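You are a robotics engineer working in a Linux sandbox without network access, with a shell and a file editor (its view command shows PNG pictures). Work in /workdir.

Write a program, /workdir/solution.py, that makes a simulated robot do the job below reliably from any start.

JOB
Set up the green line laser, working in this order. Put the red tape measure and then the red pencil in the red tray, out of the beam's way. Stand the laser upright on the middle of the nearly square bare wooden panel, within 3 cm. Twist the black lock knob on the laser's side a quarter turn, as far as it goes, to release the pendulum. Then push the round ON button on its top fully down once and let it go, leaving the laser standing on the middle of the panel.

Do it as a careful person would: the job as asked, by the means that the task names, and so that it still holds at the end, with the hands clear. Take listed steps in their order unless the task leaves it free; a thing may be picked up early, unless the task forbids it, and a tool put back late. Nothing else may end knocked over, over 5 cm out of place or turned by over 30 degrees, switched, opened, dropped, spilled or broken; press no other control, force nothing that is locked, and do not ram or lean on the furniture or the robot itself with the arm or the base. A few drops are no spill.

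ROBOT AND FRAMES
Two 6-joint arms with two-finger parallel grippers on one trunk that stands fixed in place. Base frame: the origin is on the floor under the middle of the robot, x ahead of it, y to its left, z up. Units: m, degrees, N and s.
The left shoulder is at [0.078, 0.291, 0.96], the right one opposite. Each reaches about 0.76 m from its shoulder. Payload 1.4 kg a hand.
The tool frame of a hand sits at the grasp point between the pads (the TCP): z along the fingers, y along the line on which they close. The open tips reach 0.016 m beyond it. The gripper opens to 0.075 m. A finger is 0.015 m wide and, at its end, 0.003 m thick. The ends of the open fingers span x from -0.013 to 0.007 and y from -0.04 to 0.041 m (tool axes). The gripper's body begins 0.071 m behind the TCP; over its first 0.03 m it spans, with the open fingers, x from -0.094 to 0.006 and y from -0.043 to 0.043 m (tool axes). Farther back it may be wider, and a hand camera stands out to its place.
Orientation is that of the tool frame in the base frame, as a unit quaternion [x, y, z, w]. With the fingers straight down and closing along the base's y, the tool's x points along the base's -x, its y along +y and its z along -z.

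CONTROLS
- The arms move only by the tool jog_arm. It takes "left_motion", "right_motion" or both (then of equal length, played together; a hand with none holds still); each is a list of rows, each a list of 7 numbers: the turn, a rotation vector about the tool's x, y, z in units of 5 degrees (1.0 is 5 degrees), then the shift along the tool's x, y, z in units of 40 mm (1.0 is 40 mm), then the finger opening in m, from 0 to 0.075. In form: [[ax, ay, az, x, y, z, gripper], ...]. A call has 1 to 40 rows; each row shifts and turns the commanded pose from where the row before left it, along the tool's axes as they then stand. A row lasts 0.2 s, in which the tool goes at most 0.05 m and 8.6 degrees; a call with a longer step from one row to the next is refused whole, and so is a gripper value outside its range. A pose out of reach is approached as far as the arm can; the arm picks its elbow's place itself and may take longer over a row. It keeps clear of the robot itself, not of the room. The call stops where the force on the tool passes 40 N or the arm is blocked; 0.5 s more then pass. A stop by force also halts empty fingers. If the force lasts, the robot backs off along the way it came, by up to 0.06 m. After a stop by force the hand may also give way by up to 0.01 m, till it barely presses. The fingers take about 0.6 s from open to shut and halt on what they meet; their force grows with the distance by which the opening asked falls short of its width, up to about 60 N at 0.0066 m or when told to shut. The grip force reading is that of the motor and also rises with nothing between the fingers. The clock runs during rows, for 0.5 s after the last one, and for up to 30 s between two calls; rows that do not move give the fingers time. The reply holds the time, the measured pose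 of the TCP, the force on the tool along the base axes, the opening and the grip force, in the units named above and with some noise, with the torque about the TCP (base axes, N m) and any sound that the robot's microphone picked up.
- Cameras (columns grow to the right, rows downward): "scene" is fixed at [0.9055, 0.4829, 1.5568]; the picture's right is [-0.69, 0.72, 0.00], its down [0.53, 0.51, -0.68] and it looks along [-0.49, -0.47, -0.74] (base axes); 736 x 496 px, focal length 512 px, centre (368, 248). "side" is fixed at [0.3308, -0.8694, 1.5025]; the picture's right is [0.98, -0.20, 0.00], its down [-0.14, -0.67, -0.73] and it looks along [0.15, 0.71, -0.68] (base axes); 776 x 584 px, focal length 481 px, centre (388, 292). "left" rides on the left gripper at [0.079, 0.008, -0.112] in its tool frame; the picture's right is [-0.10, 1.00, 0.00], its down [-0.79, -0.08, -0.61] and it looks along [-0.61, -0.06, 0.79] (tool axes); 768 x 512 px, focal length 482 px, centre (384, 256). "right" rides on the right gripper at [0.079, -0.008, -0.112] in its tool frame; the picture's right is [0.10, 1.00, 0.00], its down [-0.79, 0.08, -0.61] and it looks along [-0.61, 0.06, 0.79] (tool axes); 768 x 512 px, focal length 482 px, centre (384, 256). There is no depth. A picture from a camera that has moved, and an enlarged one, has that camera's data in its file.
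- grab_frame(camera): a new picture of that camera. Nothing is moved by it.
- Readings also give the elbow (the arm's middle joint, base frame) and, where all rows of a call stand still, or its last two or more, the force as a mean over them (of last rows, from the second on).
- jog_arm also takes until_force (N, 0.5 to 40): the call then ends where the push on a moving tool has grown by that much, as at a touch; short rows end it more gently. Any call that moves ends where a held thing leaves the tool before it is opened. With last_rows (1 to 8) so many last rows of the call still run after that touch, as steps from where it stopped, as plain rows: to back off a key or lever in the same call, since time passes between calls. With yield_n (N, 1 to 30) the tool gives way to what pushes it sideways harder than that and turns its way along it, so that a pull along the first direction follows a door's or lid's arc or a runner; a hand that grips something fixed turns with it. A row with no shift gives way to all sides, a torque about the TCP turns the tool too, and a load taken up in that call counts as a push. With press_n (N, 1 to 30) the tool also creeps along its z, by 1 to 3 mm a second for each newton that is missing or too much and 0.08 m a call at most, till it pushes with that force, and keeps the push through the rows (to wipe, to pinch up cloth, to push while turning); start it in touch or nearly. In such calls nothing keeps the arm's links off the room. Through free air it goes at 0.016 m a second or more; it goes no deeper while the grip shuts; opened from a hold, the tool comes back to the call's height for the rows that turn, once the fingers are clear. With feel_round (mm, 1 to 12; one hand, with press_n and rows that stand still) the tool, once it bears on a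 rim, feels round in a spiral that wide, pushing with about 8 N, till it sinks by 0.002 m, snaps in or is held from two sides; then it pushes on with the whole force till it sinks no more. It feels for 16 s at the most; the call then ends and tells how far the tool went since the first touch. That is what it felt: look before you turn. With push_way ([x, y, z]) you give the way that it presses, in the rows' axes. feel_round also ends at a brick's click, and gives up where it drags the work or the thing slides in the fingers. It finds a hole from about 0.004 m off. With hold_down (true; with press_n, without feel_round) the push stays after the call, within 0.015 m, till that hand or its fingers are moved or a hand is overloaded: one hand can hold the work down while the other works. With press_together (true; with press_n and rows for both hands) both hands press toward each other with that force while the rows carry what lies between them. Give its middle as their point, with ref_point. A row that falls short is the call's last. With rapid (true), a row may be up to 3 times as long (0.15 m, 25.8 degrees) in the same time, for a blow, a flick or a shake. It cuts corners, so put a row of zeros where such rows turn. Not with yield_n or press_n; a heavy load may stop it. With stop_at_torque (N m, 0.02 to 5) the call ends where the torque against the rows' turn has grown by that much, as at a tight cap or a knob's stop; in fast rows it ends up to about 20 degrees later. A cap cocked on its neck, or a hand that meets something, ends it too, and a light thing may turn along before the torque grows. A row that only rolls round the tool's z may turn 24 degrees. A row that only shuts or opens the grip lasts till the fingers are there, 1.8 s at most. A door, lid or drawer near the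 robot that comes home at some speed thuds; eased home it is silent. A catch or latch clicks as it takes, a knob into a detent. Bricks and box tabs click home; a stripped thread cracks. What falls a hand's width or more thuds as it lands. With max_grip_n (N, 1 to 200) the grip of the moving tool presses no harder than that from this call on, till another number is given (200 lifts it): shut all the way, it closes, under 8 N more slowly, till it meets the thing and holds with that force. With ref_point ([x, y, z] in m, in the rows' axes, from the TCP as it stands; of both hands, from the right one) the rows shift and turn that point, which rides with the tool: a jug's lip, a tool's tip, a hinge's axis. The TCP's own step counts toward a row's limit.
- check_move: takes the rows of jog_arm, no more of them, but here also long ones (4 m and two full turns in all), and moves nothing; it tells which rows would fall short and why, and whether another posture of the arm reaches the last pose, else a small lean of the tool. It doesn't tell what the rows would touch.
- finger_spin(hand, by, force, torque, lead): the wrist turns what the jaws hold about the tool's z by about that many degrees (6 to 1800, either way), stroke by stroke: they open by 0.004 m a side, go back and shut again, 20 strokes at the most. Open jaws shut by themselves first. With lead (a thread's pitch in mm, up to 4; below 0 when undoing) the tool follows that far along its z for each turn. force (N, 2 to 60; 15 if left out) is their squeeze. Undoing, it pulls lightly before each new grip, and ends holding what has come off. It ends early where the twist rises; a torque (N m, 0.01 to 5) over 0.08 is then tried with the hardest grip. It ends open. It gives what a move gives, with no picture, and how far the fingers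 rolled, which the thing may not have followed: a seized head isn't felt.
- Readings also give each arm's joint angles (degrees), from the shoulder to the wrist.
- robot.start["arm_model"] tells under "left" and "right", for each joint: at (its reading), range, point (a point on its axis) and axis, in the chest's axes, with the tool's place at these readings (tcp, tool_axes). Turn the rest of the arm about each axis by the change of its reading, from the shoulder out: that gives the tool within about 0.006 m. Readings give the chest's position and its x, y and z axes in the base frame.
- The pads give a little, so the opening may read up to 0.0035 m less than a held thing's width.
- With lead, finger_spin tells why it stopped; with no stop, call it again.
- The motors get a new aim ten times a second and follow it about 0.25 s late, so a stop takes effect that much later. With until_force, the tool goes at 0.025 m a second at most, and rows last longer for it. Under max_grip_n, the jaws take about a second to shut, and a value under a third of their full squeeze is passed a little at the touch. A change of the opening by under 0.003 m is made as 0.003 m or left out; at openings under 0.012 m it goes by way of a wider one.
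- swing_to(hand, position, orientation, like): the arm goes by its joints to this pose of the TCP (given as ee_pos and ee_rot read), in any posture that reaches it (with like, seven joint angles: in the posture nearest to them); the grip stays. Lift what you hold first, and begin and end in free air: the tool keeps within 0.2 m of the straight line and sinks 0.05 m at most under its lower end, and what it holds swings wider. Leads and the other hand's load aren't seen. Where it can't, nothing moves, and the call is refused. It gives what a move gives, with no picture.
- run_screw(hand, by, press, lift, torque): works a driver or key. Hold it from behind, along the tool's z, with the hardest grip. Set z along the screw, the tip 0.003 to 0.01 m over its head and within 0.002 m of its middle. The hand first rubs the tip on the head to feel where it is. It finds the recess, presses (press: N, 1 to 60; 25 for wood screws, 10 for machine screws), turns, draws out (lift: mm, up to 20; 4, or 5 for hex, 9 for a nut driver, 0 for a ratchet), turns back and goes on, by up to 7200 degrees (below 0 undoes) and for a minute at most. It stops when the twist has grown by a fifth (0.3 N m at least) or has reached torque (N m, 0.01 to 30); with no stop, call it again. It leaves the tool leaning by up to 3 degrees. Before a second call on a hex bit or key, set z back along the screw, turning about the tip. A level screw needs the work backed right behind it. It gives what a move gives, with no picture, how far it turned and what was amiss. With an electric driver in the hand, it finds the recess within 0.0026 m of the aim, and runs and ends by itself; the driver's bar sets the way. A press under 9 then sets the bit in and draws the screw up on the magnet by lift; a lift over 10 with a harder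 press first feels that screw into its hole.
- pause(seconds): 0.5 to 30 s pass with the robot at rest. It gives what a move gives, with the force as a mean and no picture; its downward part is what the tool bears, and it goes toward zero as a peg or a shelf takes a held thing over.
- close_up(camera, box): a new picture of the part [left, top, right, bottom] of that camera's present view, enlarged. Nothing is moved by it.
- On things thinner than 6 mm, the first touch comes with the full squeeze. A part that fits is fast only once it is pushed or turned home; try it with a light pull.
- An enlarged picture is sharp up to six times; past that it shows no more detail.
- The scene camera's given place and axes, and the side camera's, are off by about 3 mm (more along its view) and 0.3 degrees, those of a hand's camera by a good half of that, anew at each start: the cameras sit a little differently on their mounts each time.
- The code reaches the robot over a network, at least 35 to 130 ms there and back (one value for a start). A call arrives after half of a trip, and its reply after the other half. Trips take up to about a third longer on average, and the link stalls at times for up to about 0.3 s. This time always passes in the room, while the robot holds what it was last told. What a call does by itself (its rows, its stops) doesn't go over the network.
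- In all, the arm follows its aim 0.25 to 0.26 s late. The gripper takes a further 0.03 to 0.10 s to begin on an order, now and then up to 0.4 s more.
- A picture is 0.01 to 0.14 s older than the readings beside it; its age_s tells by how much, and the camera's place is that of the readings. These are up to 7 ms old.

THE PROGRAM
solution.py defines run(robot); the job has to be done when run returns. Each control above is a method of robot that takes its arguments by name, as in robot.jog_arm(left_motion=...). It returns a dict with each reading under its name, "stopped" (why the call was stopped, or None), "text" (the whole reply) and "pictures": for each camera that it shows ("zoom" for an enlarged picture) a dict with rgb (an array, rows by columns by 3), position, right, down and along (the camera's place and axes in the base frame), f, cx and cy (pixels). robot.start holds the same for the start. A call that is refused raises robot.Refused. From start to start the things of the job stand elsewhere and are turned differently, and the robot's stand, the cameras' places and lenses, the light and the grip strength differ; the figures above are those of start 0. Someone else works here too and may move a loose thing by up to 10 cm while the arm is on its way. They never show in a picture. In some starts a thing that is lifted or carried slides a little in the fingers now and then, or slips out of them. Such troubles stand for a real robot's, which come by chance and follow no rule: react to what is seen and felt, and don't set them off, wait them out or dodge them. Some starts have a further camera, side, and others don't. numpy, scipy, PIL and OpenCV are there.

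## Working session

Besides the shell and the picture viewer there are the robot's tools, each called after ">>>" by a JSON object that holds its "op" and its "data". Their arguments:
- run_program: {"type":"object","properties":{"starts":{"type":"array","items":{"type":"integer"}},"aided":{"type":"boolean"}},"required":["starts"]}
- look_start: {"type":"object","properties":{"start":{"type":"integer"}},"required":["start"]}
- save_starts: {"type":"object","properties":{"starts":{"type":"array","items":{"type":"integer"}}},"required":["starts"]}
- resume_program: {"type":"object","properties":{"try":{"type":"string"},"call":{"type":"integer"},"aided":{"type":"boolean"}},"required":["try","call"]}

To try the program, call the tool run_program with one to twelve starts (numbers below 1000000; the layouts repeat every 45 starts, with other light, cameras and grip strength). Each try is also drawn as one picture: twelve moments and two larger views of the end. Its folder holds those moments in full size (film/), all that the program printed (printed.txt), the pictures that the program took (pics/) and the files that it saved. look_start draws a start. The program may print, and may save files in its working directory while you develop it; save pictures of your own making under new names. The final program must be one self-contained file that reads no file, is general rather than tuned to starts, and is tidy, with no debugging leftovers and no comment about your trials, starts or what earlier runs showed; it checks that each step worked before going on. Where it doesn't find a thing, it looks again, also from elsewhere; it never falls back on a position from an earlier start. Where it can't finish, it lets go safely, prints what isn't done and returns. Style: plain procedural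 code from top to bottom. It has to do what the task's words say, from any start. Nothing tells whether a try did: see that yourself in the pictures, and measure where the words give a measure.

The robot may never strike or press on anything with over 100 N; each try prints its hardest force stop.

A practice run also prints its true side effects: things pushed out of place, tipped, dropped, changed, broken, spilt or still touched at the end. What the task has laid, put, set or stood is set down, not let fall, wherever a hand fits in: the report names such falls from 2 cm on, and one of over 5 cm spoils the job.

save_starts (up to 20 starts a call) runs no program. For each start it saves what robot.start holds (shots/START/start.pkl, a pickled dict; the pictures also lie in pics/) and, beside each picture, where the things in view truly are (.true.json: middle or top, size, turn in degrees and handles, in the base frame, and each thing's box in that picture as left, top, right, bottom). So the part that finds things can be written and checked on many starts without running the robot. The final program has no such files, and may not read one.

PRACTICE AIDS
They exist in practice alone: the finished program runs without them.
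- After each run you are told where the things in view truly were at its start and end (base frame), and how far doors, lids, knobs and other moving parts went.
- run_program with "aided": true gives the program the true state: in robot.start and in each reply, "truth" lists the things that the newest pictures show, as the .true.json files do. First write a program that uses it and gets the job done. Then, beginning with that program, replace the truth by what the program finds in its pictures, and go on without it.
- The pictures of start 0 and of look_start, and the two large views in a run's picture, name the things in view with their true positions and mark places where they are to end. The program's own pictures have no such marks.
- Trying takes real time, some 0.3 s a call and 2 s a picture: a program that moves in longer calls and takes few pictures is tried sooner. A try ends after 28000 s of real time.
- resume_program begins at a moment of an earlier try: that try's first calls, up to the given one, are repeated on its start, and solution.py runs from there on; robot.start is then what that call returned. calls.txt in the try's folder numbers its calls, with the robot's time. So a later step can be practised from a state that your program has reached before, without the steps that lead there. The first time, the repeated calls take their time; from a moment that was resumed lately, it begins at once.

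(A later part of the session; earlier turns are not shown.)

```bash
cd /workdir/dev; wc -l parts/*; cat parts/a_base.py parts/d_arm.py
```

```text
   89 parts/a_base.py
  341 parts/b_see.py
   88 parts/c_cloth.py
  251 parts/d_arm.py
  212 parts/e_plan.py
  551 parts/f_steps.py
 1532 total
"""Set up the line laser: clear the tape measure and the pencil into the tray, stand the laser
on the panel, free its pendulum and switch it on.

Things are found by fitting their shapes to colour outlines in the pictures. The hands' readings
are corrected by matching the bench cloth's pattern between the hand cameras and the scene camera.
Poses are 4 x 4 matrices in the base frame; a thing's origin is the middle of its foot.
Lengths are in metres, angles in degrees.
"""
from itertools import product
from types import SimpleNamespace

import cv2
import numpy as np
from scipy import ndimage
from scipy.optimize import least_squares
from scipy.spatial import cKDTree
from scipy.spatial.transform import Rotation

HANDS = ("left", "right")
BENCH_Z = 0.72
PANEL_HEIGHT = 0.018
TRAY_FLOOR = 0.004


class GiveUp(Exception):
    """A step cannot be finished."""


# ---------------------------------------------------------------- poses

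def shift(x, y, z):
    x, y, z = np.broadcast_arrays(x, y, z)
    pose = np.tile(np.eye(4), x.shape + (1, 1))
    pose[..., :3, 3] = np.stack([x, y, z], -1)
    return pose


def turn(axis, degrees):
    angle = np.radians(degrees)
    i, j = {"x": (1, 2), "y": (2, 0), "z": (0, 1)}[axis]
    pose = np.tile(np.eye(4), np.shape(angle) + (1, 1))
    pose[..., i, i] = pose[..., j, j] = np.cos(angle)
    pose[..., j, i] = np.sin(angle)
    pose[..., i, j] = -np.sin(angle)
    return pose


def standing(x, y, z, yaw):
    return shift(x, y, z) @ turn("z", yaw)


def nudged(pose, twist):
    """The pose shifted by twist[:3] and turned about its own origin by twist[3:], in base axes."""
    moved = pose.copy()
    moved[:3, 3] += twist[:3]
    moved[:3, :3] = cv2.Rodrigues(np.radians(twist[3:]))[0] @ pose[:3, :3]
    return moved


def twist_between(start, end):
    rotation = Rotation.from_matrix(end[:3, :3] @ start[:3, :3].T)
    return np.r_[end[:3, 3] - start[:3, 3], rotation.as_rotvec(degrees=True)]


def placed(pose, points):
    return np.asarray(points) @ np.swapaxes(pose[..., :3, :3], -1, -2) + pose[..., None, :3, 3]


def yaw_of(pose):
    return np.degrees(np.arctan2(pose[..., 1, 0], pose[..., 0, 0]))


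def tilt_of(pose):
    return np.degrees(np.arccos(np.clip(pose[2, 2], -1, 1)))


def first_of(entry):
    return entry[0]


def wrapped(degrees):
    return (degrees + 180) % 360 - 180


def apart(first, second):
    """Level distance between two poses."""
    return np.linalg.norm(first[..., :2, 3] - second[..., :2, 3], axis=-1)




# ---------------------------------------------------------------- the arms' geometry

SHOULDERS = {"left": (0.06, 0.3, 0.96), "right": (0.06, -0.3, 0.96)}
SHOULDER_PLATE = combinations((-0.09, 0.17), (-0.44, 0.44), (0.8, 0.865))
SHOULDER_LINK, UPPER_ARM, WRIST_LINK = 0.02, 0.264, 0.074
FOREARM = (0.245, 0, 0.06)
WRIST_TO_TOOL = (0.044, 0, 0.1663)
OPEN = 0.075
# By joint: heading, shoulder, elbow, and the wrist's pitch, yaw and roll.
LOWEST = np.array([-110, -60, 33, -84, -82, -112])
HIGHEST = np.array([110, 110, 160, 84, 82, 112])
COMFORT = np.array([20, 20, 30, 15, 25, 15])
FRICTION_LAG = np.array([0.18, 0.72, 0.4, 0.25, 0.32, 0.33])
RAISED = np.array([-10, 100, 70])
PARKED = {"left": np.array([25, -15, 105, 75, 0, 0]), "right": np.array([-25, -15, 105, 75, 0, 0])}
FINGERTIP = np.array([[-5, 0, 14], [6, 0, 15], [-5, 3, 14], [6, 3, 15], [-18, 0, 0], [-18, 6, 0]]) / 1000
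FINGER_ROOT = np.array([[-31, 10, -17], [6, 10, -17], [-45, 0, -35], [-45, 16, -35], [6, 16, -35],
                        [6, 0, -60], [6, 25, -60], [-70, 0, -60], [-70, 25, -60]]) / 1000
# The edge of an open finger as its hand's camera sees it, in the tool's frame.
FINGER_EDGE = np.array([[-42.5, 37.9, -34.8], [-17.2, 37.2, 0], [-4.4, 37, 13.3], [5.1, 37.4, 14.9],
                        [6.7, 39.7, 14], [5.1, 45.6, -11.7]]) / 1000


def forward(hand, joints):
    heading, shoulder, elbow, pitch, yaw, roll = np.moveaxis(joints, -1, 0)
    return (standing(*SHOULDERS[hand], heading) @ shift(SHOULDER_LINK, 0, 0) @ turn("y", shoulder)
            @ shift(0, 0, UPPER_ARM) @ turn("y", elbow - 90) @ shift(*FOREARM) @ turn("y", pitch - 90)
            @ shift(0, 0, -WRIST_LINK) @ turn("x", yaw) @ turn("z", roll) @ turn("y", 180) @ shift(*WRIST_TO_TOOL))


def inverse(hand, pose):
    """Joint angles for a tool pose; beyond reach, the elbow comes out straight."""
    x, y, z = np.moveaxis(pose[..., :3, 3] - pose[..., :3, :3] @ WRIST_TO_TOOL - SHOULDERS[hand], -1, 0)
    heading = np.arctan2(y, x)
    axes = turn("z", -np.degrees(heading))[..., :3, :3] @ pose[..., :3, :3] * (-1, 1, -1)
    slope = np.arctan2(axes[..., 0, 2], axes[..., 2, 2])
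    out, up = np.hypot(x, y) - SHOULDER_LINK + WRIST_LINK * np.sin(slope), z + WRIST_LINK * np.cos(slope)
    forearm = np.linalg.norm(FOREARM)
    bend = np.arccos(np.clip((out ** 2 + up ** 2 - UPPER_ARM ** 2 - forearm ** 2) / (2 * UPPER_ARM * forearm), -1, 1))
    shoulder = np.arctan2(out, up) - np.arctan2(forearm * np.sin(bend), UPPER_ARM + forearm * np.cos(bend))
    elbow = bend + np.arctan2(FOREARM[2], FOREARM[0])
    return np.degrees(np.stack([heading, shoulder, elbow, slope + np.pi - shoulder - elbow,
                                -np.arcsin(np.clip(axes[..., 1, 2], -1, 1)),
                                np.arctan2(axes[..., 1, 0], axes[..., 1, 1])], -1))


def jacobian(hand, joints):
    poses = forward(hand, joints + np.r_[np.zeros((1, 6)), 0.01 * np.eye(6)])
    return np.array([twist_between(poses[0], pose) for pose in poses[1:]]).T / 0.01


def finger_points(opening):
    """Corners of the finger on the tool's +y side."""
    return np.r_[FINGERTIP, FINGER_ROOT] + (0, opening / 2, 0)


# ---------------------------------------------------------------- where the hands truly are

OFFSET_SPREAD = np.array([1, 1.2, 1.2, 3, 1.5, 3])
FRAME_SPREAD = np.array([0.012, 0.012, 0.005, 0.3, 0.3, 0.5])
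LOCAL_SPREAD = np.array([0.0012, 0.0012, 0.0012, 0.25, 0.25, 0.25])
SIGHTING_NOISE = np.array([0.0007, 0.0007, 0.0007, 0.2, 0.2, 0.2])


def read_pose(reply, hand):
    pose = shift(*reply[hand + "_ee_pos"])
    pose[:3, :3] = Rotation.from_quat(reply[hand + "_ee_rot"]).as_matrix()
    return pose


def new_arm(robot, hand):
    """joints and command are as the motors read them; offsets, sightings and weights correct them."""
    pose = read_pose(robot.start, hand)
    mount = np.linalg.inv(pose) @ view_of(robot.start["pictures"][hand]).pose
    joints = inverse(hand, pose)
    return SimpleNamespace(robot=robot, name=hand, joints=joints, command=joints, way=np.zeros(6),
                           opening=OPEN, width=OPEN, clicks=0, given_mount=mount, mount=mount, edges=0,
                           offsets=np.zeros(6), sightings=[], postures=np.zeros((0, 6)), weights=np.zeros((0, 6)),
                           failures=np.zeros((0, 6)))


def likeness(postures, others, width=20):
    return np.exp(-((postures[..., None, :] - others) ** 2).sum(-1) / (2 * width ** 2))


def frame_error(arm):
    return FRAME_SPREAD ** 2 * arm.weights.sum(0)


def error_at(arm, posture):
    return frame_error(arm) + LOCAL_SPREAD ** 2 * (likeness(posture, arm.postures) @ arm.weights)


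def learn_errors(arm):
    """Explain all sightings of the camera by joint offsets, a frame error and smooth local errors."""
    read, cameras, noise = map(np.array, zip(*arm.sightings))
    tools = cameras @ np.linalg.inv(arm.mount)
    for _ in range(2):
        arm.postures = read + arm.offsets
        slopes = np.concatenate([jacobian(arm.name, posture) for posture in arm.postures])
        misses = np.concatenate([twist_between(*pair) for pair in zip(forward(arm.name, arm.postures), tools)])
        covariance = (slopes * OFFSET_SPREAD ** 2 @ slopes.T
                      + np.kron(np.ones((len(read), len(read))), np.diag(FRAME_SPREAD ** 2))
                      + np.kron(likeness(arm.postures, arm.postures), np.diag(LOCAL_SPREAD ** 2))
                      + np.diag(noise.ravel() ** 2))
        weights = np.linalg.solve(covariance, misses + slopes @ arm.offsets)
        arm.offsets = OFFSET_SPREAD ** 2 * (slopes.T @ weights)
        arm.weights = weights.reshape(-1, 6)


def tool_pose(arm):
    posture = arm.joints + arm.offsets
    return nudged(forward(arm.name, posture), error_at(arm, posture))


def rough_postures(arm, poses):
    return inverse(arm.name, shift(*-frame_error(arm)[:3]) @ poses)


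def posture_for(arm, pose):
    return inverse(arm.name, nudged(pose, -error_at(arm, rough_postures(arm, pose))))


def learn_mount(arm, view):
    """Find how the camera sits on the hand from the open fingers' edges, summed over all pictures."""
    brightness = np.log(view.rgb.mean(2) + 0.05)
    arm.edges = arm.edges + np.minimum(np.hypot(*np.gradient(brightness)), 0.08)
    edge = along(FINGER_EDGE, 0.001)
    steps = np.arange(-0.004, 0.0041, 0.00025)
    moves = combinations(steps, steps, steps[::2] * 1.5)
    lens = SimpleNamespace(pose=arm.given_mount, f=view.f, centre=view.centre)
    pixels = project(lens, np.r_[edge, edge * (1, -1, 1)] - moves[:, None] @ arm.given_mount[:3, :3].T)
    scores = ndimage.map_coordinates(cv2.GaussianBlur(arm.edges, (0, 0), 0.7), pixels.T[::-1], order=1).mean(0)
    best = moves[np.argmax(scores * np.exp(-((moves / (0.015, 0.015, 0.015)) ** 2).sum(1)))]
    arm.mount = arm.given_mount @ shift(*best)
    print('  mount', best * 1000)  # dev


def hand_view(job, arm):
    """A picture from the hand's camera. With the fingers apart, the cloth in it also corrects the arm's readings."""
    jog(arm, [], rest=1)
    view = view_of(arm.robot.grab_frame(camera=arm.name)["pictures"][arm.name], job.casts[arm.name])
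    if arm.width > OPEN - 0.0005:
        learn_mount(arm, view)
    tool = tool_pose(arm)
    view.pose = expected = tool @ arm.mount
    view.clear[int(0.74 * len(view.clear)):] = False
    if arm.opening == 0:
        return view
    for side in (1, -1):
        view.clear &= ~filled(view, tool, finger_points(arm.width) * (1, side, 1), 6)
    support = job.cloth is not None and locate(job.cloth, view)
    if support:
        miss = twist_between(expected, view.pose)
        print('  miss', np.round(twist_between(tool, view.pose @ np.linalg.inv(arm.mount)) * [1000, 1000, 1000, 1, 1, 1], 1), support)  # dev
        doubt = 1 if len(arm.sightings) < 3 or support > 70 else 3
        if doubt * np.linalg.norm(miss[:3]) < 0.06 and doubt * np.linalg.norm(miss[3:]) < 12:
            arm.sightings.append((arm.joints, view.pose, SIGHTING_NOISE * max(70 / support, 1) ** 2))
    if arm.sightings:
        learn_errors(arm)
    view.pose = tool_pose(arm) @ arm.mount
    return view


# ---------------------------------------------------------------- moving

def steps_between(hand, start, end, pace):
    """Postures from start to end, about pace metres apart."""
    poses = forward(hand, np.linspace(start, end, 5))
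    twists = np.array([twist_between(*pair) for pair in zip(poses, poses[1:])])
    size = max(np.linalg.norm(twists[:, :3], axis=1).max(), np.linalg.norm(twists[:, 3:], axis=1).max() / 190)
    return list(np.linspace(start, end, int(4 * size / pace) + 2)[1:])


def play(arm, commands, **options):
    """Command the motors to these angles, a row for each. Tells whether the arm got to the end."""
    for first in range(0, len(commands), 40):
        batch = commands[first:first + 40]
        poses = forward(arm.name, np.array([arm.command, *batch]))
        rows = [[*Rotation.from_matrix(step[:3, :3]).as_rotvec(degrees=True) / 5, *step[:3, 3] / 0.04, arm.opening]
                for step in np.linalg.inv(poses[:-1]) @ poses[1:]]
        reply = arm.robot.jog_arm(**{arm.name + "_motion": np.round(rows, 5).tolist()}, **options)
        arm.joints = inverse(arm.name, read_pose(reply, arm.name))
        arm.command = batch[-1]
        arm.width = reply[arm.name + "_grip_width"]
        arm.clicks += "click" in str(reply.get("heard"))
        arm.reply = reply  # dev
        _state.lags.append((arm.name, arm.joints + arm.offsets, arm.command - arm.joints, arm.way, arm.width, arm.opening, len(_state.w.log) - 1, len(commands), bool(reply["stopped"])))  # dev
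        if reply.get("heard"): print('  HEARD', reply["heard"])  # dev
        if reply["stopped"] or "out of reach" in reply["text"]:
            print('  STOP', reply["stopped"], "out of reach" in reply["text"], reply[arm.name + "_wrist_force"], np.round(arm.joints + arm.offsets))  # dev
            arm.command, arm.way = arm.joints, np.zeros(6)
            return False
    return True


def jog(arm, postures, pace=0.03, rest=0):
    """Move through true postures, leading each joint by its friction and by the strain of the load."""
    strain = np.clip(arm.command - arm.joints - FRICTION_LAG * arm.way, -4, 4)
    joints, commands = arm.joints, [arm.command]
    for posture in postures:
        for step in steps_between(arm.name, joints, posture - arm.offsets, pace):
            arm.way = np.clip(arm.way + (step - joints) / 0.12, -1, 1)
            joints = step
            commands += steps_between(arm.name, commands[-1], joints + strain + FRICTION_LAG * arm.way, 0.04)
    return play(arm, commands[1:] + commands[-1:] * rest)


def relax(arm):
    """Take the strain off the arm, so that it neither bears nor presses on what it touches."""
    play(arm, steps_between(arm.name, arm.command, arm.joints + FRICTION_LAG * arm.way, 0.005))


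def follow(arm, poses, pace=0.015):
    return jog(arm, [posture_for(arm, pose) for pose in poses], pace)


def glide(arm, goal, pace=0.015):
    """Move the tool in a straight line."""
    start = tool_pose(arm)
    twist = twist_between(start, goal)
    count = int(max(np.linalg.norm(twist[:3]) / 0.015, np.linalg.norm(twist[3:]) / 4)) + 1
    return follow(arm, [nudged(start, twist * k / count) for k in range(1, count + 1)], pace)


def miss_of(arm, goal):
    """How far the tool is from the goal, along the goal's axes."""
    return (np.linalg.inv(goal) @ tool_pose(arm))[:3, 3]


def settle(arm, goal, tolerance, tries=5):
    """Take out what friction and load have left of the way to the goal. Tells whether nothing is in the way."""
    unyielded = np.zeros(3)
    for _ in range(tries):
        print('   settle', np.round(miss_of(arm, goal) * 1000, 1), np.round(posture_for(arm, goal) - arm.joints - arm.offsets, 2))  # dev
        if (np.abs(miss_of(arm, goal)) < tolerance).all():
            break
        free = follow(arm, [goal])
        unyielded += miss_of(arm, goal)
        if not free or np.linalg.norm(unyielded) > 0.016:
            print('BLOCKED', (unyielded * 1000).round(1))  # dev
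            return False
    return True


def set_fingers(arm, opening):
    if opening != arm.opening:
        arm.opening = opening
        jog(arm, [], rest=4)
```

```bash
cd /workdir/dev; cat parts/e_plan.py
```

```text
# ---------------------------------------------------------------- choosing how to take and put things

CLUTTER_HEIGHT = 0.125
UNFIT = 20
MOVE_COST = 1.5
CARRY_HEIGHT = {"tape": 0.08, "pencil": 0.08, "laser": PANEL_HEIGHT + 0.027}
OPENING = {"tape": OPEN, "laser": OPEN, "pencil": 0.034}
THING_POINTS = {"tape": discs(0, 0, (0.01,), 0.038)[::2], "laser": combinations((-0.035, 0.035), (-0.06, 0.045), (0.03,)),
                "pencil": combinations(np.linspace(-0.096, 0.096, 9), (0,), (0.005,))}
HAND_POINTS = np.r_[combinations((-0.094, -0.045, 0.006), (-0.05, 0, 0.05), (-0.071, -0.1)),
                    combinations((0.067, 0.092), (-0.02, 0.02), (-0.1, -0.125)), combinations((0.04,), (0,), (-0.11,)),
                    combinations((-0.09, -0.005), (-0.035, 0.035), (-0.165, -0.2))]


def hand_points(opening):
    return np.r_[finger_points(opening), finger_points(opening) * (1, -1, 1), HAND_POINTS]


def pointing(yaw, tilt):
    """A tool that points down, and by tilt toward the bearing yaw."""
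    return turn("z", yaw) @ turn("y", 180 - np.asarray(tilt))


def lifted(pose, height):
    return shift(0, 0, height) @ pose


def backed(pose, distance):
    return pose @ shift(0, 0, -np.asarray(distance))


def plate_gap(points):
    """How near a set of points comes to the plate that bears the shoulders."""
    beyond = np.maximum(SHOULDER_PLATE.min(0) - points, points - SHOULDER_PLATE.max(0))
    return np.linalg.norm(np.maximum(beyond, 0), axis=-1).min(-1)


def body_gap(arm, postures):
    """The hand's gap to the plate: the smaller of the true one and the one that the robot reckons from its readings."""
    return plate_gap(placed(forward(arm.name, np.array([postures, postures - arm.offsets])), HAND_POINTS)).min(0)


def strain_of(arm, poses):
    """Cost of coming near the joints' limits, the robot's body, or a posture in which the hand has failed before."""
    postures = rough_postures(arm, poses)
    room = np.minimum(postures - LOWEST, HIGHEST - postures)
    gap = np.ones(poses.shape[:-2])
    close = poses[..., 0, 3] < 0.36
    gap[close] = body_gap(arm, postures[close])
    return (UNFIT * ((room.min(-1) < 0) | (gap < 0.004)) + (np.clip(1 - room / COMFORT, 0, 2) ** 2).sum(-1)
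            + 3 * np.clip(1 - gap / 0.03, 0, None) ** 2 + 0.5 * likeness(postures, arm.failures, 12).sum(-1))


def note_failure(arm, pose):
    print('failure noted')  # dev
    arm.failures = np.r_[arm.failures, [rough_postures(arm, pose)]]


def gap_to(name, pose, points):
    """How near a set of points comes to a thing. It may be within the tray's walls, but not astride one."""
    local = (points - pose[:3, 3]) @ pose[:3, :3]
    beside = (np.abs(local[..., :2]) - THINGS[name].size[:2]).max(-1)
    above = local[..., 2] - THINGS[name].size[2]
    sides = (beside, -beside - 0.008) if name == "tray" else (beside,)
    return np.max([np.maximum(side, above).min(-1) for side in sides], 0)


def crowding_of(known, points, leave_out=(), wanted=0.025):
    """Cost of bringing a set of points near the known things."""
    gap = np.min([gap_to(name, pose, points) for name, pose in known.items() if name not in leave_out], 0)
    return 3 * np.clip(1 - gap / wanted, 0, None) ** 2 + UNFIT / 4 * (gap < 0) * (1 - gap / 0.005)


def far_side(known):
    """The level direction across the row of things, away from the robot."""
    x, y, _ = known["panel"][:3, 3] - known["tray"][:3, 3]
    away = np.array([y, -x, 0]) / np.hypot(x, y)
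    return away * np.sign(away @ known["panel"][:3, 3])


def hazard_of(known, poses, opening, leave_out):
    """Cost of a hand near the known things, near the bench, or low over the far side, where other tools lie."""
    points = placed(poses, hand_points(opening))
    heights = points[..., 2] - BENCH_Z
    beyond = (points - poses[..., None, :3, 3]) @ far_side(known)
    clutter = (np.clip(CLUTTER_HEIGHT - heights, 0, None) * np.clip(beyond - 0.03, 0, None)).max(-1) / 0.003
    low = np.clip(1 - heights[..., -len(HAND_POINTS):].min(-1) / 0.04, 0, None)
    return crowding_of(known, points, leave_out) + clutter + 6 * low ** 2


def grips_of(name):
    """Ways to take a thing, in its frame: where to aim, how it is held once the fingers have shut, and a cost."""
    if name == "laser":
        ways = (-90, 90), (0,), range(-30, 61, 6), (0,), (0,), (0.043, 0.051)
    elif name == "tape":
        ways = (0, 90, 180, 270), (-12, 0, 12), range(-8, 57, 8), (0,), (0,), (0.006,)
    else:
        ways = (0, 180), (-15, 0, 15), range(0, 51, 10), (-0.05, -0.025, 0, 0.025, 0.05), (-0.006, 0, 0.006), (0,)
    yaw, skew, tilt, offset, aside, height = combinations(*ways).T
    place = shift(offset, 0, height - placed(pointing(0, tilt), finger_points(0))[..., 2].min(-1))
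    cost = (((tilt - 15) / 50) ** 2 + (skew / 25) ** 2 + (offset / 0.06) ** 2 + (aside / 0.008) ** 2
            + (height - height.min()) / 0.02)
    return shift(0, aside, 0) @ place @ pointing(yaw + skew, tilt), place @ pointing(yaw, tilt), cost


def hover_distance(poses):
    """How far back along the tool the fingers clear everything on the bench."""
    return (BENCH_Z + CLUTTER_HEIGHT + 0.025 - poses[..., 2, 3]) / -poses[..., 2, 2]


def carry_path(job, name, start, goal, route, count=25):
    """Level poses of a thing on its way. The route is its turn, made mostly late, and a bow away from the robot."""
    part = np.linspace(0, 1, count)
    spin, bow = np.moveaxis(route[..., None], -2, 0)
    swerve = bow * np.sin(np.pi * (0.1 + 0.9 * part))
    x, y = (start[..., k, 3, None] * (1 - part) + goal[..., k, 3, None] * part + swerve * far_side(job.known)[k]
            for k in (0, 1))
    return standing(x, y, BENCH_Z + CARRY_HEIGHT[name], yaw_of(start)[..., None] + spin * part ** 1.3)


def best_route(job, arm, name, starts, holds, costs, goals, goal_costs):
    """The cheapest pairing of a hold and a goal: (cost, index of the hold, goal, route)."""
    tools = goals @ holds[:, None]
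    totals = costs[:, None] + goal_costs + strain_of(arm, tools)
    hold, goal = np.unravel_index(np.argsort(totals, None)[:3000], totals.shape)
    totals = totals[hold, goal] + hazard_of(job.known, tools[hold, goal], OPENING[name], (name, "panel"))
    spin = wrapped(yaw_of(goals[goal]) - yaw_of(starts[hold]))
    routes = np.array([np.c_[spin - extra * np.sign(spin), np.full_like(spin, bow)]
                       for extra, bow in product((0, 360), (0, 0.04, 0.08))])
    paths = carry_path(job, name, starts[hold], goals[goal], routes, 10)
    gap = plate_gap(placed(paths, THING_POINTS[name])).min(-1)
    totals = (totals + strain_of(arm, paths @ holds[hold, None]).max(-1) + 6 * np.clip(1 - gap / 0.025, 0, None) ** 2
              + ((routes / (200, 0.07)) ** 2).sum(-1))
    way, best = np.unravel_index(totals.argmin(), totals.shape)
    return totals[way, best], hold[best], goals[goal[best]], routes[way, best]


def plan_move(job, name, goals_for):
    """The best hand and grip to take a thing and put it at one of the goals that goals_for gives."""
    goals = goals_for(job, name)
    aims, holds, costs = grips_of(name)
    tools = job.known[name] @ aims
    starts = tools @ np.linalg.inv(holds)
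    way_in = backed(tools, [[0], [0.015], [0.03], [0.06]])
    panel = {"panel": job.known["panel"]}
    costs = costs + (hazard_of(job.known, way_in, OPENING[name], (name, "panel"))
                     + crowding_of(panel, placed(way_in, hand_points(OPENING[name])), wanted=0.008)).max(0)
    plans = []
    for arm in job.arms.values():
        taking = costs + strain_of(arm, tools) + strain_of(arm, backed(tools, hover_distance(tools))) / 2
        few = np.argsort(taking + strain_of(arm, lifted(tools, CARRY_HEIGHT[name])))[:60]
        cost, k, goal, route = best_route(job, arm, name, starts[few], holds[few], taking[few], *goals)
        plans.append(SimpleNamespace(cost=cost, arm=arm, aim=aims[few[k]], hold=holds[few[k]], goal=goal, route=route,
                                     taking=taking[few[k]], goals_for=goals_for))
    return min(plans, key=lambda plan: plan.cost)


def tray_goals(job, name):
    """Places in the tray and their costs; the tape measure goes to one side, to leave the pencil room."""
    x, y, yaw = combinations(np.linspace(-0.06, 0.06, 7), np.linspace(-0.055, 0.055, 11), range(0, 360, 15)).T
    goals = job.known["tray"] @ standing(x, y, TRAY_FLOOR, yaw)
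    costs = crowding_of(job.known, placed(goals, THING_POINTS[name]), (name,), 0.02)
    if name == "tape":
        costs += (np.clip(0.035 - np.abs(y), 0, None) / 0.02) ** 2 + (np.clip(0.05 - np.abs(x), 0, None) / 0.06) ** 2
    keep = costs < costs.min() + 2
    return goals[keep], costs[keep]


def knob_grips():
    """Tool poses that pinch the knob's fin, in the frame of the upright fin, and their costs."""
    side, tilt = combinations((1, -1), range(30, 73, 6)).T
    tools = pointing(90 * side, tilt * side)
    reach = placed(tools, FINGERTIP)[..., 1].max(-1)
    level = placed(tools, [[0, 0, 0.007]])[:, 0, 2]
    return shift(0, 0.001 - reach, -level) @ tools, ((tilt - 62) / 40) ** 2 + 0.5 * (side < 0)


def twist_costs(job, lasers):
    """Costs of twisting the knob, by arm, pose of the laser and grip."""
    grips, costs = knob_grips()
    tools = (lasers @ KNOB)[:, None, None] @ turn("y", np.linspace(LOCKED, FREE + 10, 5)) @ grips[:, None]
    tools = np.concatenate([tools, backed(tools[:, :, [0, -1]], 0.06)], 2)
    costs = costs + hazard_of(job.known, tools, 0.02, ("laser",)).max(-1)
    return np.array([costs + 2 * strain_of(arm, tools).max(-1) for arm in job.arms.values()])


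def panel_goals(job, name):
    """The middle of the panel, at every turn and at no cost."""
    yaws = np.arange(0, 360, 7.5)
    return standing(*job.known["panel"][:2, 3], BENCH_Z + PANEL_HEIGHT, yaws), np.zeros(len(yaws))


def twist_goals(job, name):
    """Where to stand the laser, and the cost of getting from there to a twist of its knob on the panel.

    It may take several holds to turn the knob toward a hand; the laser's old place serves for changing hold.
    """
    middle, _ = panel_goals(job, name)
    aside = standing(*job.laser_home[:2, 3] - 0.02 * far_side(job.known)[:2], BENCH_Z, yaw_of(middle))
    goals = np.r_[middle, aside]
    costs = np.r_[twist_costs(job, middle).min((0, 2)), np.full(len(aside), np.inf)]
    detour = np.repeat([0, 2 * MOVE_COST], len(middle))
    _, holds, grip_costs = grips_of(name)
    tools = lifted(goals, 0.03) @ holds[:, None]
    handling = grip_costs[:, None] / 2 + hazard_of(job.known, goals @ holds[:, None], OPEN, (name, "panel"))
    handling = np.concatenate([handling + 1.5 * strain_of(arm, tools) for arm in job.arms.values()])
    for _ in range(3):
        onward = (handling + costs).min(1, keepdims=True)
        costs = np.minimum(costs, MOVE_COST + detour + (handling + onward).min(0))
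    return goals, costs
```

```bash
cd /workdir/dev; cat parts/f_steps.py
```

```text
# ---------------------------------------------------------------- looking and getting about

GOOD_MATCH = {"tray": 0.45, "panel": 0.45, "laser": 0.55, "tape": 0.75, "pencil": 0.6}
SURE_MATCH = 0.85
FAIR_MATCH = 0.4
HEIGHT_SPREAD = {"tray": 0.004, "panel": 0.004, "laser": 0.001, "tape": 0.002, "pencil": 0}


def travel(arm, goal):
    """Go to a posture by the joints, with shoulder, elbow and wrist raised enough to pass over everything."""
    for rise in np.linspace(0, 1, 21):
        leg = np.linspace(arm.joints + arm.offsets, goal, 12)
        leg[:, 1:4] += rise * (RAISED - leg[:, 1:4])
        lowest = placed(forward(arm.name, leg), hand_points(OPEN))[..., 2].min()
        if lowest > BENCH_Z + CLUTTER_HEIGHT and body_gap(arm, leg).min() > 0.015:
            break
    return jog(arm, [leg[0], leg[-1], goal], pace=0.035)


def park(job, but=None):
    for arm in job.arms.values():
        if arm is not but and np.abs(arm.joints + arm.offsets - PARKED[arm.name]).max() > 10:
            travel(arm, PARKED[arm.name])


def survey(job, arm, target):
    """Look at a place from three very different postures, which calibrates the hand."""
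    park(job, but=arm)
    x, y, _ = target - SHOULDERS[arm.name]
    heading = np.degrees(np.arctan2(y, x))
    views = []
    for posture in ((-12, 22, 92, 55, 0, -55), (0, 14, 106, 28, 0, 0), (12, 28, 82, 60, 0, 55)):
        travel(arm, np.array(posture) + (heading, 0, 0, 0, 0, 0))
        views.append(hand_view(job, arm))
    return views


def fixed_view(job, camera, picture):
    view = view_of(picture, job.casts[camera])
    view.pose[:3, 3] += job.cameras[camera]
    view.clear = ~filled(view, np.eye(4), SHOULDER_PLATE)
    return view


def snapshot(job, camera):
    return fixed_view(job, camera, job.robot.grab_frame(camera=camera)["pictures"][camera])


def close_view(job, camera, name, pose):
    """An enlarged picture of a thing's place from a fixed camera."""
    view = view_of(job.robot.start["pictures"][camera])
    size = np.array(view.clear.shape[::-1])
    pixels = hull_of(view, pose, THINGS[name].body)
    half = size * np.clip(0.7 * (np.ptp(pixels, axis=0) / size).max(), 0.1, 0.5)
    middle = np.clip((pixels.min(0) + pixels.max(0)) / 2, half, size - half)
    box = np.r_[np.ceil(middle - half), np.floor(middle + half)].astype(int)
    return fixed_view(job, camera, job.robot.close_up(camera=camera, box=box.tolist())["pictures"]["zoom"])


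def measure(job, view, name, pose):
    """Fit a thing that rests near this pose: (match, pose).

    Its height is left free, as the camera's distance is uncertain; it is then moved along the ray onto its support.
    """
    match, fit = refine(view, name, job.known, resting(job.known, name, pose),
                        (0.02, 0.02, HEIGHT_SPREAD[name], 0, 0, 10))
    height = fit[2, 3]  # dev
    if name == "laser":
        for guess in leaning(job.known, pose):
            rival, tilted = refine(view, name, job.known, guess, (0.02, 0.02, 0.003, 6, 6, 10))
            if rival > match + 0.1 * (tilt_of(fit) < 5) and tilt_of(tilted) > 5:
                match, fit = rival, tilted
                print('LEANING', tilt_of(fit).round(1), fit[2, 3].round(4))  # dev
    else:
        middle, z = THINGS[name].body[:, 2].mean(), support_z(job.known, name, *fit[:2, 3])
        x, y, _ = on_level(view, project(view, lifted(fit, middle)[:3, 3]), z + middle)
        fit = standing(x, y, z, yaw_of(fit))
    print('confirm', name, 'f%.0f' % view.f, round(match, 2), (twist_between(pose, fit) * [1000, 1000, 1000, 1, 1, 1]).round(1)[[0, 1, 2, 5]], fit[:2, 3].round(4), round(height, 4), yaw_of(fit).round(1))  # dev
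    return match, fit


def look_at(job, camera, name, pose):
    return measure(job, close_view(job, camera, name, pose), name, pose)


def align_side_camera(job):
    """Shift the side camera so that it sees the things where the scene camera does."""
    views = [snapshot(job, camera) for camera in job.cameras]
    gaps = []
    for name, pose in job.known.items():
        (scene_match, scene), (side_match, side) = (measure(job, view, name, pose) for view in views)
        if min(scene_match, side_match) > GOOD_MATCH[name]:
            gaps.append(np.r_[(scene - side)[:2, 3], 0])
    print('align', np.round(np.array(gaps) * 1000).tolist())  # dev
    if gaps:
        job.cameras["side"] = np.median(gaps, 0)


def accept(job, name, fits):
    """Note the first sure fit of a thing, or else the best that is good enough. Tells whether there is one."""
    best = GOOD_MATCH[name]
    for match, pose in fits:
        if match > best:
            best, job.known[name] = match, pose
        if best > SURE_MATCH:
            break
    return best > GOOD_MATCH[name]


def find_from_afar(job, name):
    park(job)
    return accept(job, name, (look_at(job, camera, name, pose) for camera in job.cameras
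                              for _, pose in search(snapshot(job, camera), name, job.known)[:2]))


def find_by_hand(job, name):
    for arm, bearing in product(job.arms.values(), (0, -40)):
        target = placed(standing(*SHOULDERS[arm.name], bearing), [[1, 0, 0]])[0]
        if accept(job, name, (measure(job, view, name, pose) for view in survey(job, arm, target)
                              for _, pose in search(view, name, job.known)[:1])):
            return True
    return False


def move_contents(job, name, last):
    """Note that a tape measure which lay in the tray has gone along with it."""
    if name == "tray" and "tape" in job.known and lies_over({name: last}, name, *job.known["tape"][:2, 3]):
        turned = wrapped(2 * (yaw_of(job.known[name]) - yaw_of(last))) / 2
        now = standing(*job.known[name][:3, 3], yaw_of(last) + turned)
        job.known["tape"] = now @ np.linalg.inv(last) @ job.known["tape"]


def find(job, name):
    """Look for a thing where it was, then everywhere with the fixed cameras, then with the hands' cameras."""
    last = job.known.pop(name, None)
    still_there = last is not None and accept(job, name, [look_at(job, "scene", name, last)])
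    if not (still_there or find_from_afar(job, name) or find_by_hand(job, name)):
        raise GiveUp(f"the {name} is nowhere to be seen")
    if last is not None:
        move_contents(job, name, last)


def has_moved(job, name):
    """Look at the tray or the panel again, with the arms where they are, and note if it has been moved."""
    last = job.known[name]
    fits = [look_at(job, "scene", name, last)]
    if fits[0][0] < SURE_MATCH:
        fits += [look_at(job, camera, name, pose) for camera in job.cameras
                 for _, pose in search(snapshot(job, camera), name, job.known)[:1] if 0.012 < apart(pose, last) < 0.15]
    match, pose = max(fits, key=first_of)
    if match < GOOD_MATCH[name] or apart(pose, last) < 0.012:
        return False
    print('MOVED', name)  # dev
    job.known[name] = pose
    move_contents(job, name, last)
    return True


def spot(job, arm, name):
    """Measure a thing from the hand: the view, or None if the thing isn't about where it was thought to be."""
    view = hand_view(job, arm)
    match, pose = measure(job, view, name, job.known[name])
    if name == "pencil" and match < SURE_MATCH:
        # Its long sides fit anywhere along their line.
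        rivals = [measure(job, view, name, guess) for guess in pose @ shift((-0.09, -0.05, 0.05, 0.09), 0, 0)]
        match, pose = max([(match, pose)] + [fit for fit in rivals if fit[0] > match + 0.1], key=first_of)
    if match < FAIR_MATCH:
        return None
    change = twist_between(job.known[name], pose)
    job.known[name] = pose
    return view if np.linalg.norm(change[:3]) < 0.025 and np.linalg.norm(change[3:]) < 15 else None


def back_out(arm, distance):
    relax(arm)
    glide(arm, backed(tool_pose(arm), distance), 0.01)


def approach(job, arm, name, aim, far, near, opening):
    """Close in on a tool pose that is given in the thing's frame, from far to near behind it.

    The thing is measured anew on the way. Gives the last view, or None if it has moved or the way is blocked.
    """
    park(job, but=arm)
    arm.opening = OPEN
    planned = job.known[name] @ aim
    if travel(arm, posture_for(arm, backed(planned, far))) and spot(job, arm, name):
        view = glide(arm, job.known[name] @ backed(aim, near + 0.015)) and spot(job, arm, name)
        view = view and glide(arm, job.known[name] @ backed(aim, near)) and spot(job, arm, name)
        if view:
            set_fingers(arm, opening)
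            if settle(arm, job.known[name] @ backed(aim, near), (0.003, 0.001 if opening == OPEN else 0.002, 0.003)):
                return view
        back_out(arm, 0.04)
    note_failure(arm, planned)
    return None


# ---------------------------------------------------------------- taking and putting

AWKWARD = 1.9
LARGE_SLIDE = 0.02
LEG_LENGTH, LEG_TURN = 0.024, 30
# Where the fingertips start, on the thing's side toward the arm, how far they go away from the arm, and their tilts.
SHOVES = {"pencil": ((0.045, -0.022, 0.0005), -0.1, range(10, 51, 5)), "laser": ((0.047, -0.026, 0.025), 0.05, (50,))}
DESTINATION = {"tape": "tray", "pencil": "tray", "laser": "panel"}
WIDTH = {"tape": (0.061, 0.073), "pencil": (0.004, 0.016), "laser": (0.063, 0.073), "fin": (0.004, 0.0105)}


def clear_distance(name, grip):
    """How far back along the tool the fingers are just clear of the thing."""
    distances = np.arange(0.02, 0.15, 0.004)
    gaps = gap_to(name, np.eye(4), placed(backed(grip, distances), np.r_[hand_points(0), hand_points(OPEN)]))
    return distances[np.argmax(gaps > 0.006)]


def holds(arm, name):
    return arm.opening == 0 and WIDTH[name][0] < arm.width < WIDTH[name][1]


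def pinch(arm, name, aim):
    """Move in and shut the fingers. Tells whether they hold the thing; if not, they are opened and drawn back."""
    start, opening = tool_pose(arm), arm.opening
    if glide(arm, aim, 0.006) and miss_of(arm, aim)[2] > -0.008 and settle(arm, aim, (0.003, 0.002, 0.002), tries=2):
        set_fingers(arm, 0)
        print('width', name, arm.width, (miss_of(arm, aim) * 1000).round(1))  # dev
        if holds(arm, name):
            return True
        set_fingers(arm, opening)
    print('pinch failed', (miss_of(arm, aim) * 1000).round(1))  # dev
    back_out(arm, miss_of(arm, start)[2] + 0.02)
    note_failure(arm, aim)
    return False


def check_hold(job, name, plan):
    """Whether the thing is still well held. The laser is looked at, to allow for a small slide in the fingers."""
    if name != "laser" or not holds(plan.arm, name):
        return holds(plan.arm, name)
    view = hand_view(job, plan.arm)
    tool = tool_pose(plan.arm)
    expected = tool @ np.linalg.inv(plan.hold)
    fits = [refine(view, name, job.known, lifted(expected, -slide), (0.002, 0.01, 0.015, 8, 1.5, 1.5))
            for slide in (0, 0.015, 0.035)]
    match, pose = max(fits, key=lambda fit: fit[0] - 4 * np.linalg.norm((fit[1] - expected)[:3, 3]))
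    print('hold', round(match, 2), (twist_between(expected, pose) * [1000, 1000, 1000, 1, 1, 1]).round(1), plan.arm.width)  # dev
    if match > FAIR_MATCH:
        plan.hold = np.linalg.inv(pose) @ tool
    return plan.hold[2, 3] - plan.aim[2, 3] < LARGE_SLIDE


def retreat(job, name, plan, path):
    """Take the held thing back along the path it came by, to where it can be set down."""
    clear = 0
    if name == "laser":
        if (tool_pose(plan.arm) @ np.linalg.inv(plan.hold))[2, 3] < BENCH_Z + PANEL_HEIGHT / 2:
            return
        edge_gaps = np.abs(gap_to("panel", job.known["panel"], path[:, None, :3, 3] * (1, 1, 0)))
        clear = np.flatnonzero(edge_gaps > 0.06).max(initial=0)
    if clear < len(path) - 1:
        follow(plan.arm, path[clear:][::-1] @ plan.hold, 0.02)


def convey(job, name, plan, path):
    """Take the held thing along a path. Tells whether it got through; if not, it is where it can be set down.

    The laser is looked at every few centimetres: if it slid down, it would drag on the bench or catch the panel.
    """
    arm = plan.arm
    legs = max(apart(path[0], path[-1]) / LEG_LENGTH, abs(plan.route[0]) / LEG_TURN, 1) if name == "laser" else 1
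    stride = int(np.ceil((len(path) - 1) / legs))
    for start in range(0, len(path) - 1, stride):
        tools = path[:start + stride + 1] @ plan.hold
        settle(arm, tools[start], 0.004)
        free = holds(arm, name) and follow(arm, tools[start + 1:], 0.02)
        if check_hold(job, name, plan) and free:
            continue
        if holds(arm, name):
            if not free:
                note_failure(arm, tool_pose(arm))
            retreat(job, name, plan, path[:apart(tools, tool_pose(arm)).argmin() + 1])
        return False
    return True


def carry(job, name, plan):
    """Lift the held thing and carry it to above its goal. Tells whether it is there and still well held."""
    arm = plan.arm
    path = carry_path(job, name, job.known[name] @ plan.aim @ np.linalg.inv(plan.hold), plan.goal, plan.route)
    if not glide(arm, path[0] @ plan.hold, 0.008) or not check_hold(job, name, plan):
        return False
    for _ in range(3):
        if not convey(job, name, plan, path):
            return False
        if not has_moved(job, DESTINATION[name]):
            break
        _, _, plan.goal, plan.route = best_route(job, arm, name, path[-1:], plan.hold[None], np.zeros(1),
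                                                 *plan.goals_for(job, name))
        path = carry_path(job, name, path[-1], plan.goal, plan.route)
    print('carried', arm.width, (miss_of(arm, path[-1] @ plan.hold) * 1000).round(1))  # dev
    settle(arm, path[-1] @ plan.hold, 0.003)
    return holds(arm, name)


def put_down(name, plan):
    """Lower the thing till it bears its own weight. Tells whether it was held up to then."""
    arm, goal = plan.arm, plan.goal @ plan.hold
    arrived = glide(arm, lifted(goal, 0.012), 0.01) and glide(arm, lifted(goal, -0.004), 0.004) and holds(arm, name)
    print('down', (twist_between(goal, tool_pose(arm)) * [1000, 1000, 1000, 1, 1, 1]).round(1), arm.reply[arm.name + "_wrist_force"], arm.width)  # dev
    relax(arm)
    print('relaxed', (twist_between(goal, tool_pose(arm)) * [1000, 1000, 1000, 1, 1, 1]).round(1), arm.reply[arm.name + "_wrist_force"])  # dev
    return arrived


def shove(job, name):
    """Turn a thing that is too far for a good grip by pushing one end with the shut fingers. Tells whether it was tried."""
    pose, ((x, y, z), stroke, tilts) = job.known[name], SHOVES[name]
    arm = min(job.arms.values(), key=lambda arm: apart(shift(*SHOULDERS[arm.name]), pose))
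    shoulder = placed(np.linalg.inv(pose), [SHOULDERS[arm.name]])[0, :2]
    place = np.sign(shoulder) * (x, y)
    bearing, tilt = combinations((-20, 0, 20), tilts).T
    frames = standing(*place, z, np.degrees(np.arctan2(*(place - shoulder)[::-1])) + bearing)
    aims = frames @ shift([[0], [stroke]], 0, 0) @ pointing(0, tilt) @ shift(-0.006, 0, -0.015)
    costs = (strain_of(arm, pose @ aims) + hazard_of(job.known, pose @ aims, 0, (name,))).sum(0)
    costs += (bearing / 20) ** 2 + (tilt / 40) ** 2
    start, end = aims[:, costs.argmin()]
    print('shove', name, costs.min().round(1), bearing[costs.argmin()], tilt[costs.argmin()])  # dev
    if costs.min() > UNFIT or np.linalg.norm(shoulder) < 0.45:
        return False
    if approach(job, arm, name, start, hover_distance(pose @ start), clear_distance(name, start) + 0.01, 0):
        job.shoves[name] -= 1
        pose = job.known[name]
        if glide(arm, pose @ start, 0.006) and settle(arm, pose @ start, 0.003, tries=1):
            glide(arm, pose @ end, 0.008)
        print('shoved', (twist_between(pose @ end, tool_pose(arm)) * 1000)[:3].round(1), arm.reply[arm.name + "_wrist_force"])  # dev
        back_out(arm, 0.08)
    return True


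def lower_to_rest(arm):
    """Lower what the hand holds till it rests on something."""
    for _ in range(12):
        goal = lifted(tool_pose(arm), -0.015)
        if not glide(arm, goal, 0.005) or tool_pose(arm)[2, 3] > goal[2, 3] + 0.008:
            break
    relax(arm)


def move(job, name, plan):
    """One go at carrying out a plan to move a thing. Tells whether the thing was lifted."""
    arm = plan.arm
    print('plan', name, arm.name, round(plan.cost, 1), round(plan.taking, 1), plan.route.round(2), plan.goal[:3, 3].round(3))  # dev
    if plan.taking > AWKWARD and job.shoves.get(name) and shove(job, name):
        return False
    if plan.cost > UNFIT:
        raise GiveUp(f"the {name} is out of reach")
    far, near = hover_distance(job.known[name] @ plan.aim), clear_distance(name, plan.aim)
    if not approach(job, arm, name, plan.aim, far, near, OPENING[name]):
        return False
    if not pinch(arm, name, job.known[name] @ plan.aim):
        return False
    if not (carry(job, name, plan) and put_down(name, plan)) and holds(arm, name):
        lower_to_rest(arm)
    job.known[name] = tool_pose(arm) @ np.linalg.inv(plan.hold)
    set_fingers(arm, OPENING[name])
    glide(arm, backed(tool_pose(arm), near + 0.02) if name == "laser" else lifted(tool_pose(arm), 0.06), 0.01)
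    return True


# ---------------------------------------------------------------- the steps

TRIES = 12
CENTRED, NEARLY_CENTRED = 0.015, 0.022
CLEAR_RIDGE = 0.6


def lies_in_tray(job, arm, name):
    """Whether a thing that has just left the hand is in the tray."""
    tray = job.known["tray"]
    if name == "tape":
        if not spot(job, arm, name):
            find(job, name)
        return lies_over(job.known, "tray", *job.known[name][:2, 3])
    if apart(job.known[name], tray) > 0.18:
        return False
    set_fingers(arm, OPEN)
    if ridge_in_tray(hand_view(job, arm), tray) > CLEAR_RIDGE:
        return True
    park(job)
    views = [hand_view(job, arm)] + [close_view(job, camera, "tray", tray) for camera in job.cameras]
    return any(ridge_in_tray(view, tray) > CLEAR_RIDGE for view in views) or not find_from_afar(job, name)


def stow(job, name):
    """Put a thing in the tray."""
    for _ in range(TRIES):
        find(job, "tray")
        find(job, name)
        plan = plan_move(job, name, tray_goals)
        if move(job, name, plan) and lies_in_tray(job, plan.arm, name):
            return
    raise GiveUp(f"the {name} could not be put in the tray")


def stand_laser(job, tolerance, for_twist=False):
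    """See that the laser stands on the middle of the panel; for a twist, with its knob toward a hand."""
    for _ in range(TRIES):
        park(job)
        find(job, "panel")
        find(job, "laser")
        centred = apart(job.known["laser"], job.known["panel"]) < tolerance
        print('off centre', apart(job.known["laser"], job.known["panel"]).round(4))  # dev
        if centred and not for_twist:
            return
        plan = plan_move(job, "laser", twist_goals if for_twist else panel_goals)
        if centred and twist_costs(job, job.known["laser"][None]).min() < min(plan.cost + MOVE_COST, UNFIT):
            return
        move(job, "laser", plan)
    raise GiveUp("the laser could not be stood on the middle of the panel")


def twist(job):
    """One go at twisting the knob to its stop. Tells whether it is seen there."""
    costs = twist_costs(job, job.known["laser"][None])[:, 0]
    hand, choice = np.unravel_index(costs.argmin(), costs.shape)
    arm, grip = job.arms[HANDS[hand]], knob_grips()[0][choice]
    print('twist', arm.name, choice, costs.min())  # dev
    view = approach(job, arm, "laser", KNOB @ turn("y", LOCKED) @ grip, 0.065, 0.022, 0.026)
    if not view:
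        return False
    knob, angle = job.known["laser"] @ KNOB, np.clip(fin_angle(view, job.known["laser"]), LOCKED, FREE)
    print('fin', angle)  # dev
    if angle > LOCKED + 5:
        follow(arm, backed(knob @ turn("y", np.linspace(LOCKED, angle, 20)) @ grip, 0.022))
    path = knob @ turn("y", np.linspace(angle, FREE + 6, 20)) @ grip
    if not pinch(arm, "fin", path[0]):
        return False
    follow(arm, path[1:], 0.012)
    print('turned', (twist_between(path[-1], tool_pose(arm)) * [1000, 1000, 1000, 1, 1, 1]).round(1), arm.width, arm.reply[arm.name + "_wrist_force"], arm.reply[arm.name + "_moment"])  # dev
    set_fingers(arm, 0.03)
    back_out(arm, 0.045)
    set_fingers(arm, OPEN)
    view = spot(job, arm, "laser")
    print('fin', view and fin_angle(view, job.known["laser"]))  # dev
    if view and abs(fin_angle(view, job.known["laser"]) - FREE) < 5:
        return True
    note_failure(arm, path[-1])
    return False


def press(job):
    """One go at pushing the button down. Tells whether it has clicked or the lamp has come on."""
    yaw, tilt = combinations(range(0, 360, 15), range(0, 46, 5)).T
    grips = BUTTON @ pointing(yaw, tilt) @ shift(-np.minimum(0.0004 * tilt, 0.005), 0, -0.015)
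    tools = job.known["laser"] @ grips
    costs = np.array([strain_of(arm, tools) + strain_of(arm, backed(tools, 0.05)) + (tilt / 25) ** 2
                      + hazard_of(job.known, tools, OPEN, ("laser",)) for arm in job.arms.values()])
    hand, choice = np.unravel_index(costs.argmin(), costs.shape)
    arm, grip = job.arms[HANDS[hand]], grips[choice]
    print('press', arm.name, yaw[choice], tilt[choice], costs.min())  # dev
    if not approach(job, arm, "laser", lifted(grip, 0.01), 0.05, 0.008, 0):
        return False
    touch = job.known["laser"] @ grip
    glide(arm, lifted(touch, 0.008), 0.006)
    settle(arm, lifted(touch, 0.008), (0.0015, 0.0015, 0.003))
    arm.clicks = 0
    glide(arm, lifted(touch, -0.012), 0.004)
    for _ in range(3):
        clicked = arm.clicks > 0
        print('pushed', clicked, (twist_between(touch, tool_pose(arm)) * [1000, 1000, 1000, 1, 1, 1]).round(1), arm.reply[arm.name + "_wrist_force"])  # dev
        glide(arm, lifted(tool_pose(arm), -0.006), 0.004)
        if clicked:
            break
    print('pushed', arm.clicks, (twist_between(touch, tool_pose(arm)) * [1000, 1000, 1000, 1, 1, 1]).round(1), arm.reply[arm.name + "_wrist_force"])  # dev
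    relax(arm)
    glide(arm, lifted(touch, 0.035), 0.01)
    set_fingers(arm, OPEN)
    if arm.clicks:
        return True
    note_failure(arm, touch)
    views = [spot(job, arm, "laser")]
    park(job)
    find(job, "laser")
    views += [close_view(job, camera, "laser", job.known["laser"]) for camera in job.cameras]
    return any(view and lamp_is_lit(view, job.known["laser"]) for view in views)


def free_pendulum(job):
    for _ in range(TRIES):
        if twist(job):
            return
        stand_laser(job, NEARLY_CENTRED, for_twist=True)
    raise GiveUp("the knob could not be twisted")


def switch_on(job):
    for _ in range(TRIES):
        stand_laser(job, NEARLY_CENTRED)
        if press(job):
            return
    raise GiveUp("the button could not be pushed")


def get_bearings(job):
    """Find the things, and bring the cameras and the hands to agree on where they are."""
    for name in THINGS:
        find(job, name)
    if "side" in job.cameras:
        align_side_camera(job)
    job.laser_home = job.known["laser"]
    map_cloth(job)
    survey(job, job.arms["left"], (job.known["laser"] + job.known["panel"])[:3, 3] / 2)
    survey(job, job.arms["right"], job.known["tape"][:3, 3])


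def let_go(job):
    """Set down whatever a hand still holds, and take both hands away."""
    for arm in job.arms.values():
        if arm.opening == 0 and arm.width > WIDTH["pencil"][0]:
            lower_to_rest(arm)
            set_fingers(arm, min(arm.width + 0.02, OPEN))
            back_out(arm, 0.06)
    park(job)


def run(robot):
    pictures = robot.start["pictures"]
    job = SimpleNamespace(robot=robot, known={}, cloth=None, shoves=dict.fromkeys(SHOVES, 2),
                          arms={hand: new_arm(robot, hand) for hand in HANDS},
                          casts={camera: cast_of(picture) for camera, picture in pictures.items()},
                          cameras={camera: np.zeros(3) for camera in ("scene", "side") if camera in pictures})
    to_do = ["tape measure in the tray", "pencil in the tray", "laser on the panel", "knob twisted",
             "button pushed", "laser left on the middle of the panel"]
    try:
        get_bearings(job)
        stow(job, "tape")
        to_do.pop(0)
        stow(job, "pencil")
        to_do.pop(0)
        stand_laser(job, CENTRED, for_twist=True)
        to_do.pop(0)
        free_pendulum(job)
        to_do.pop(0)
        switch_on(job)
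        to_do.pop(0)
        stand_laser(job, NEARLY_CENTRED)
    except (GiveUp, robot.Refused) as trouble:
        print(f"Stopped, as {trouble}. Not done: {', '.join(to_do)}.")  # say
        let_go(job)
```

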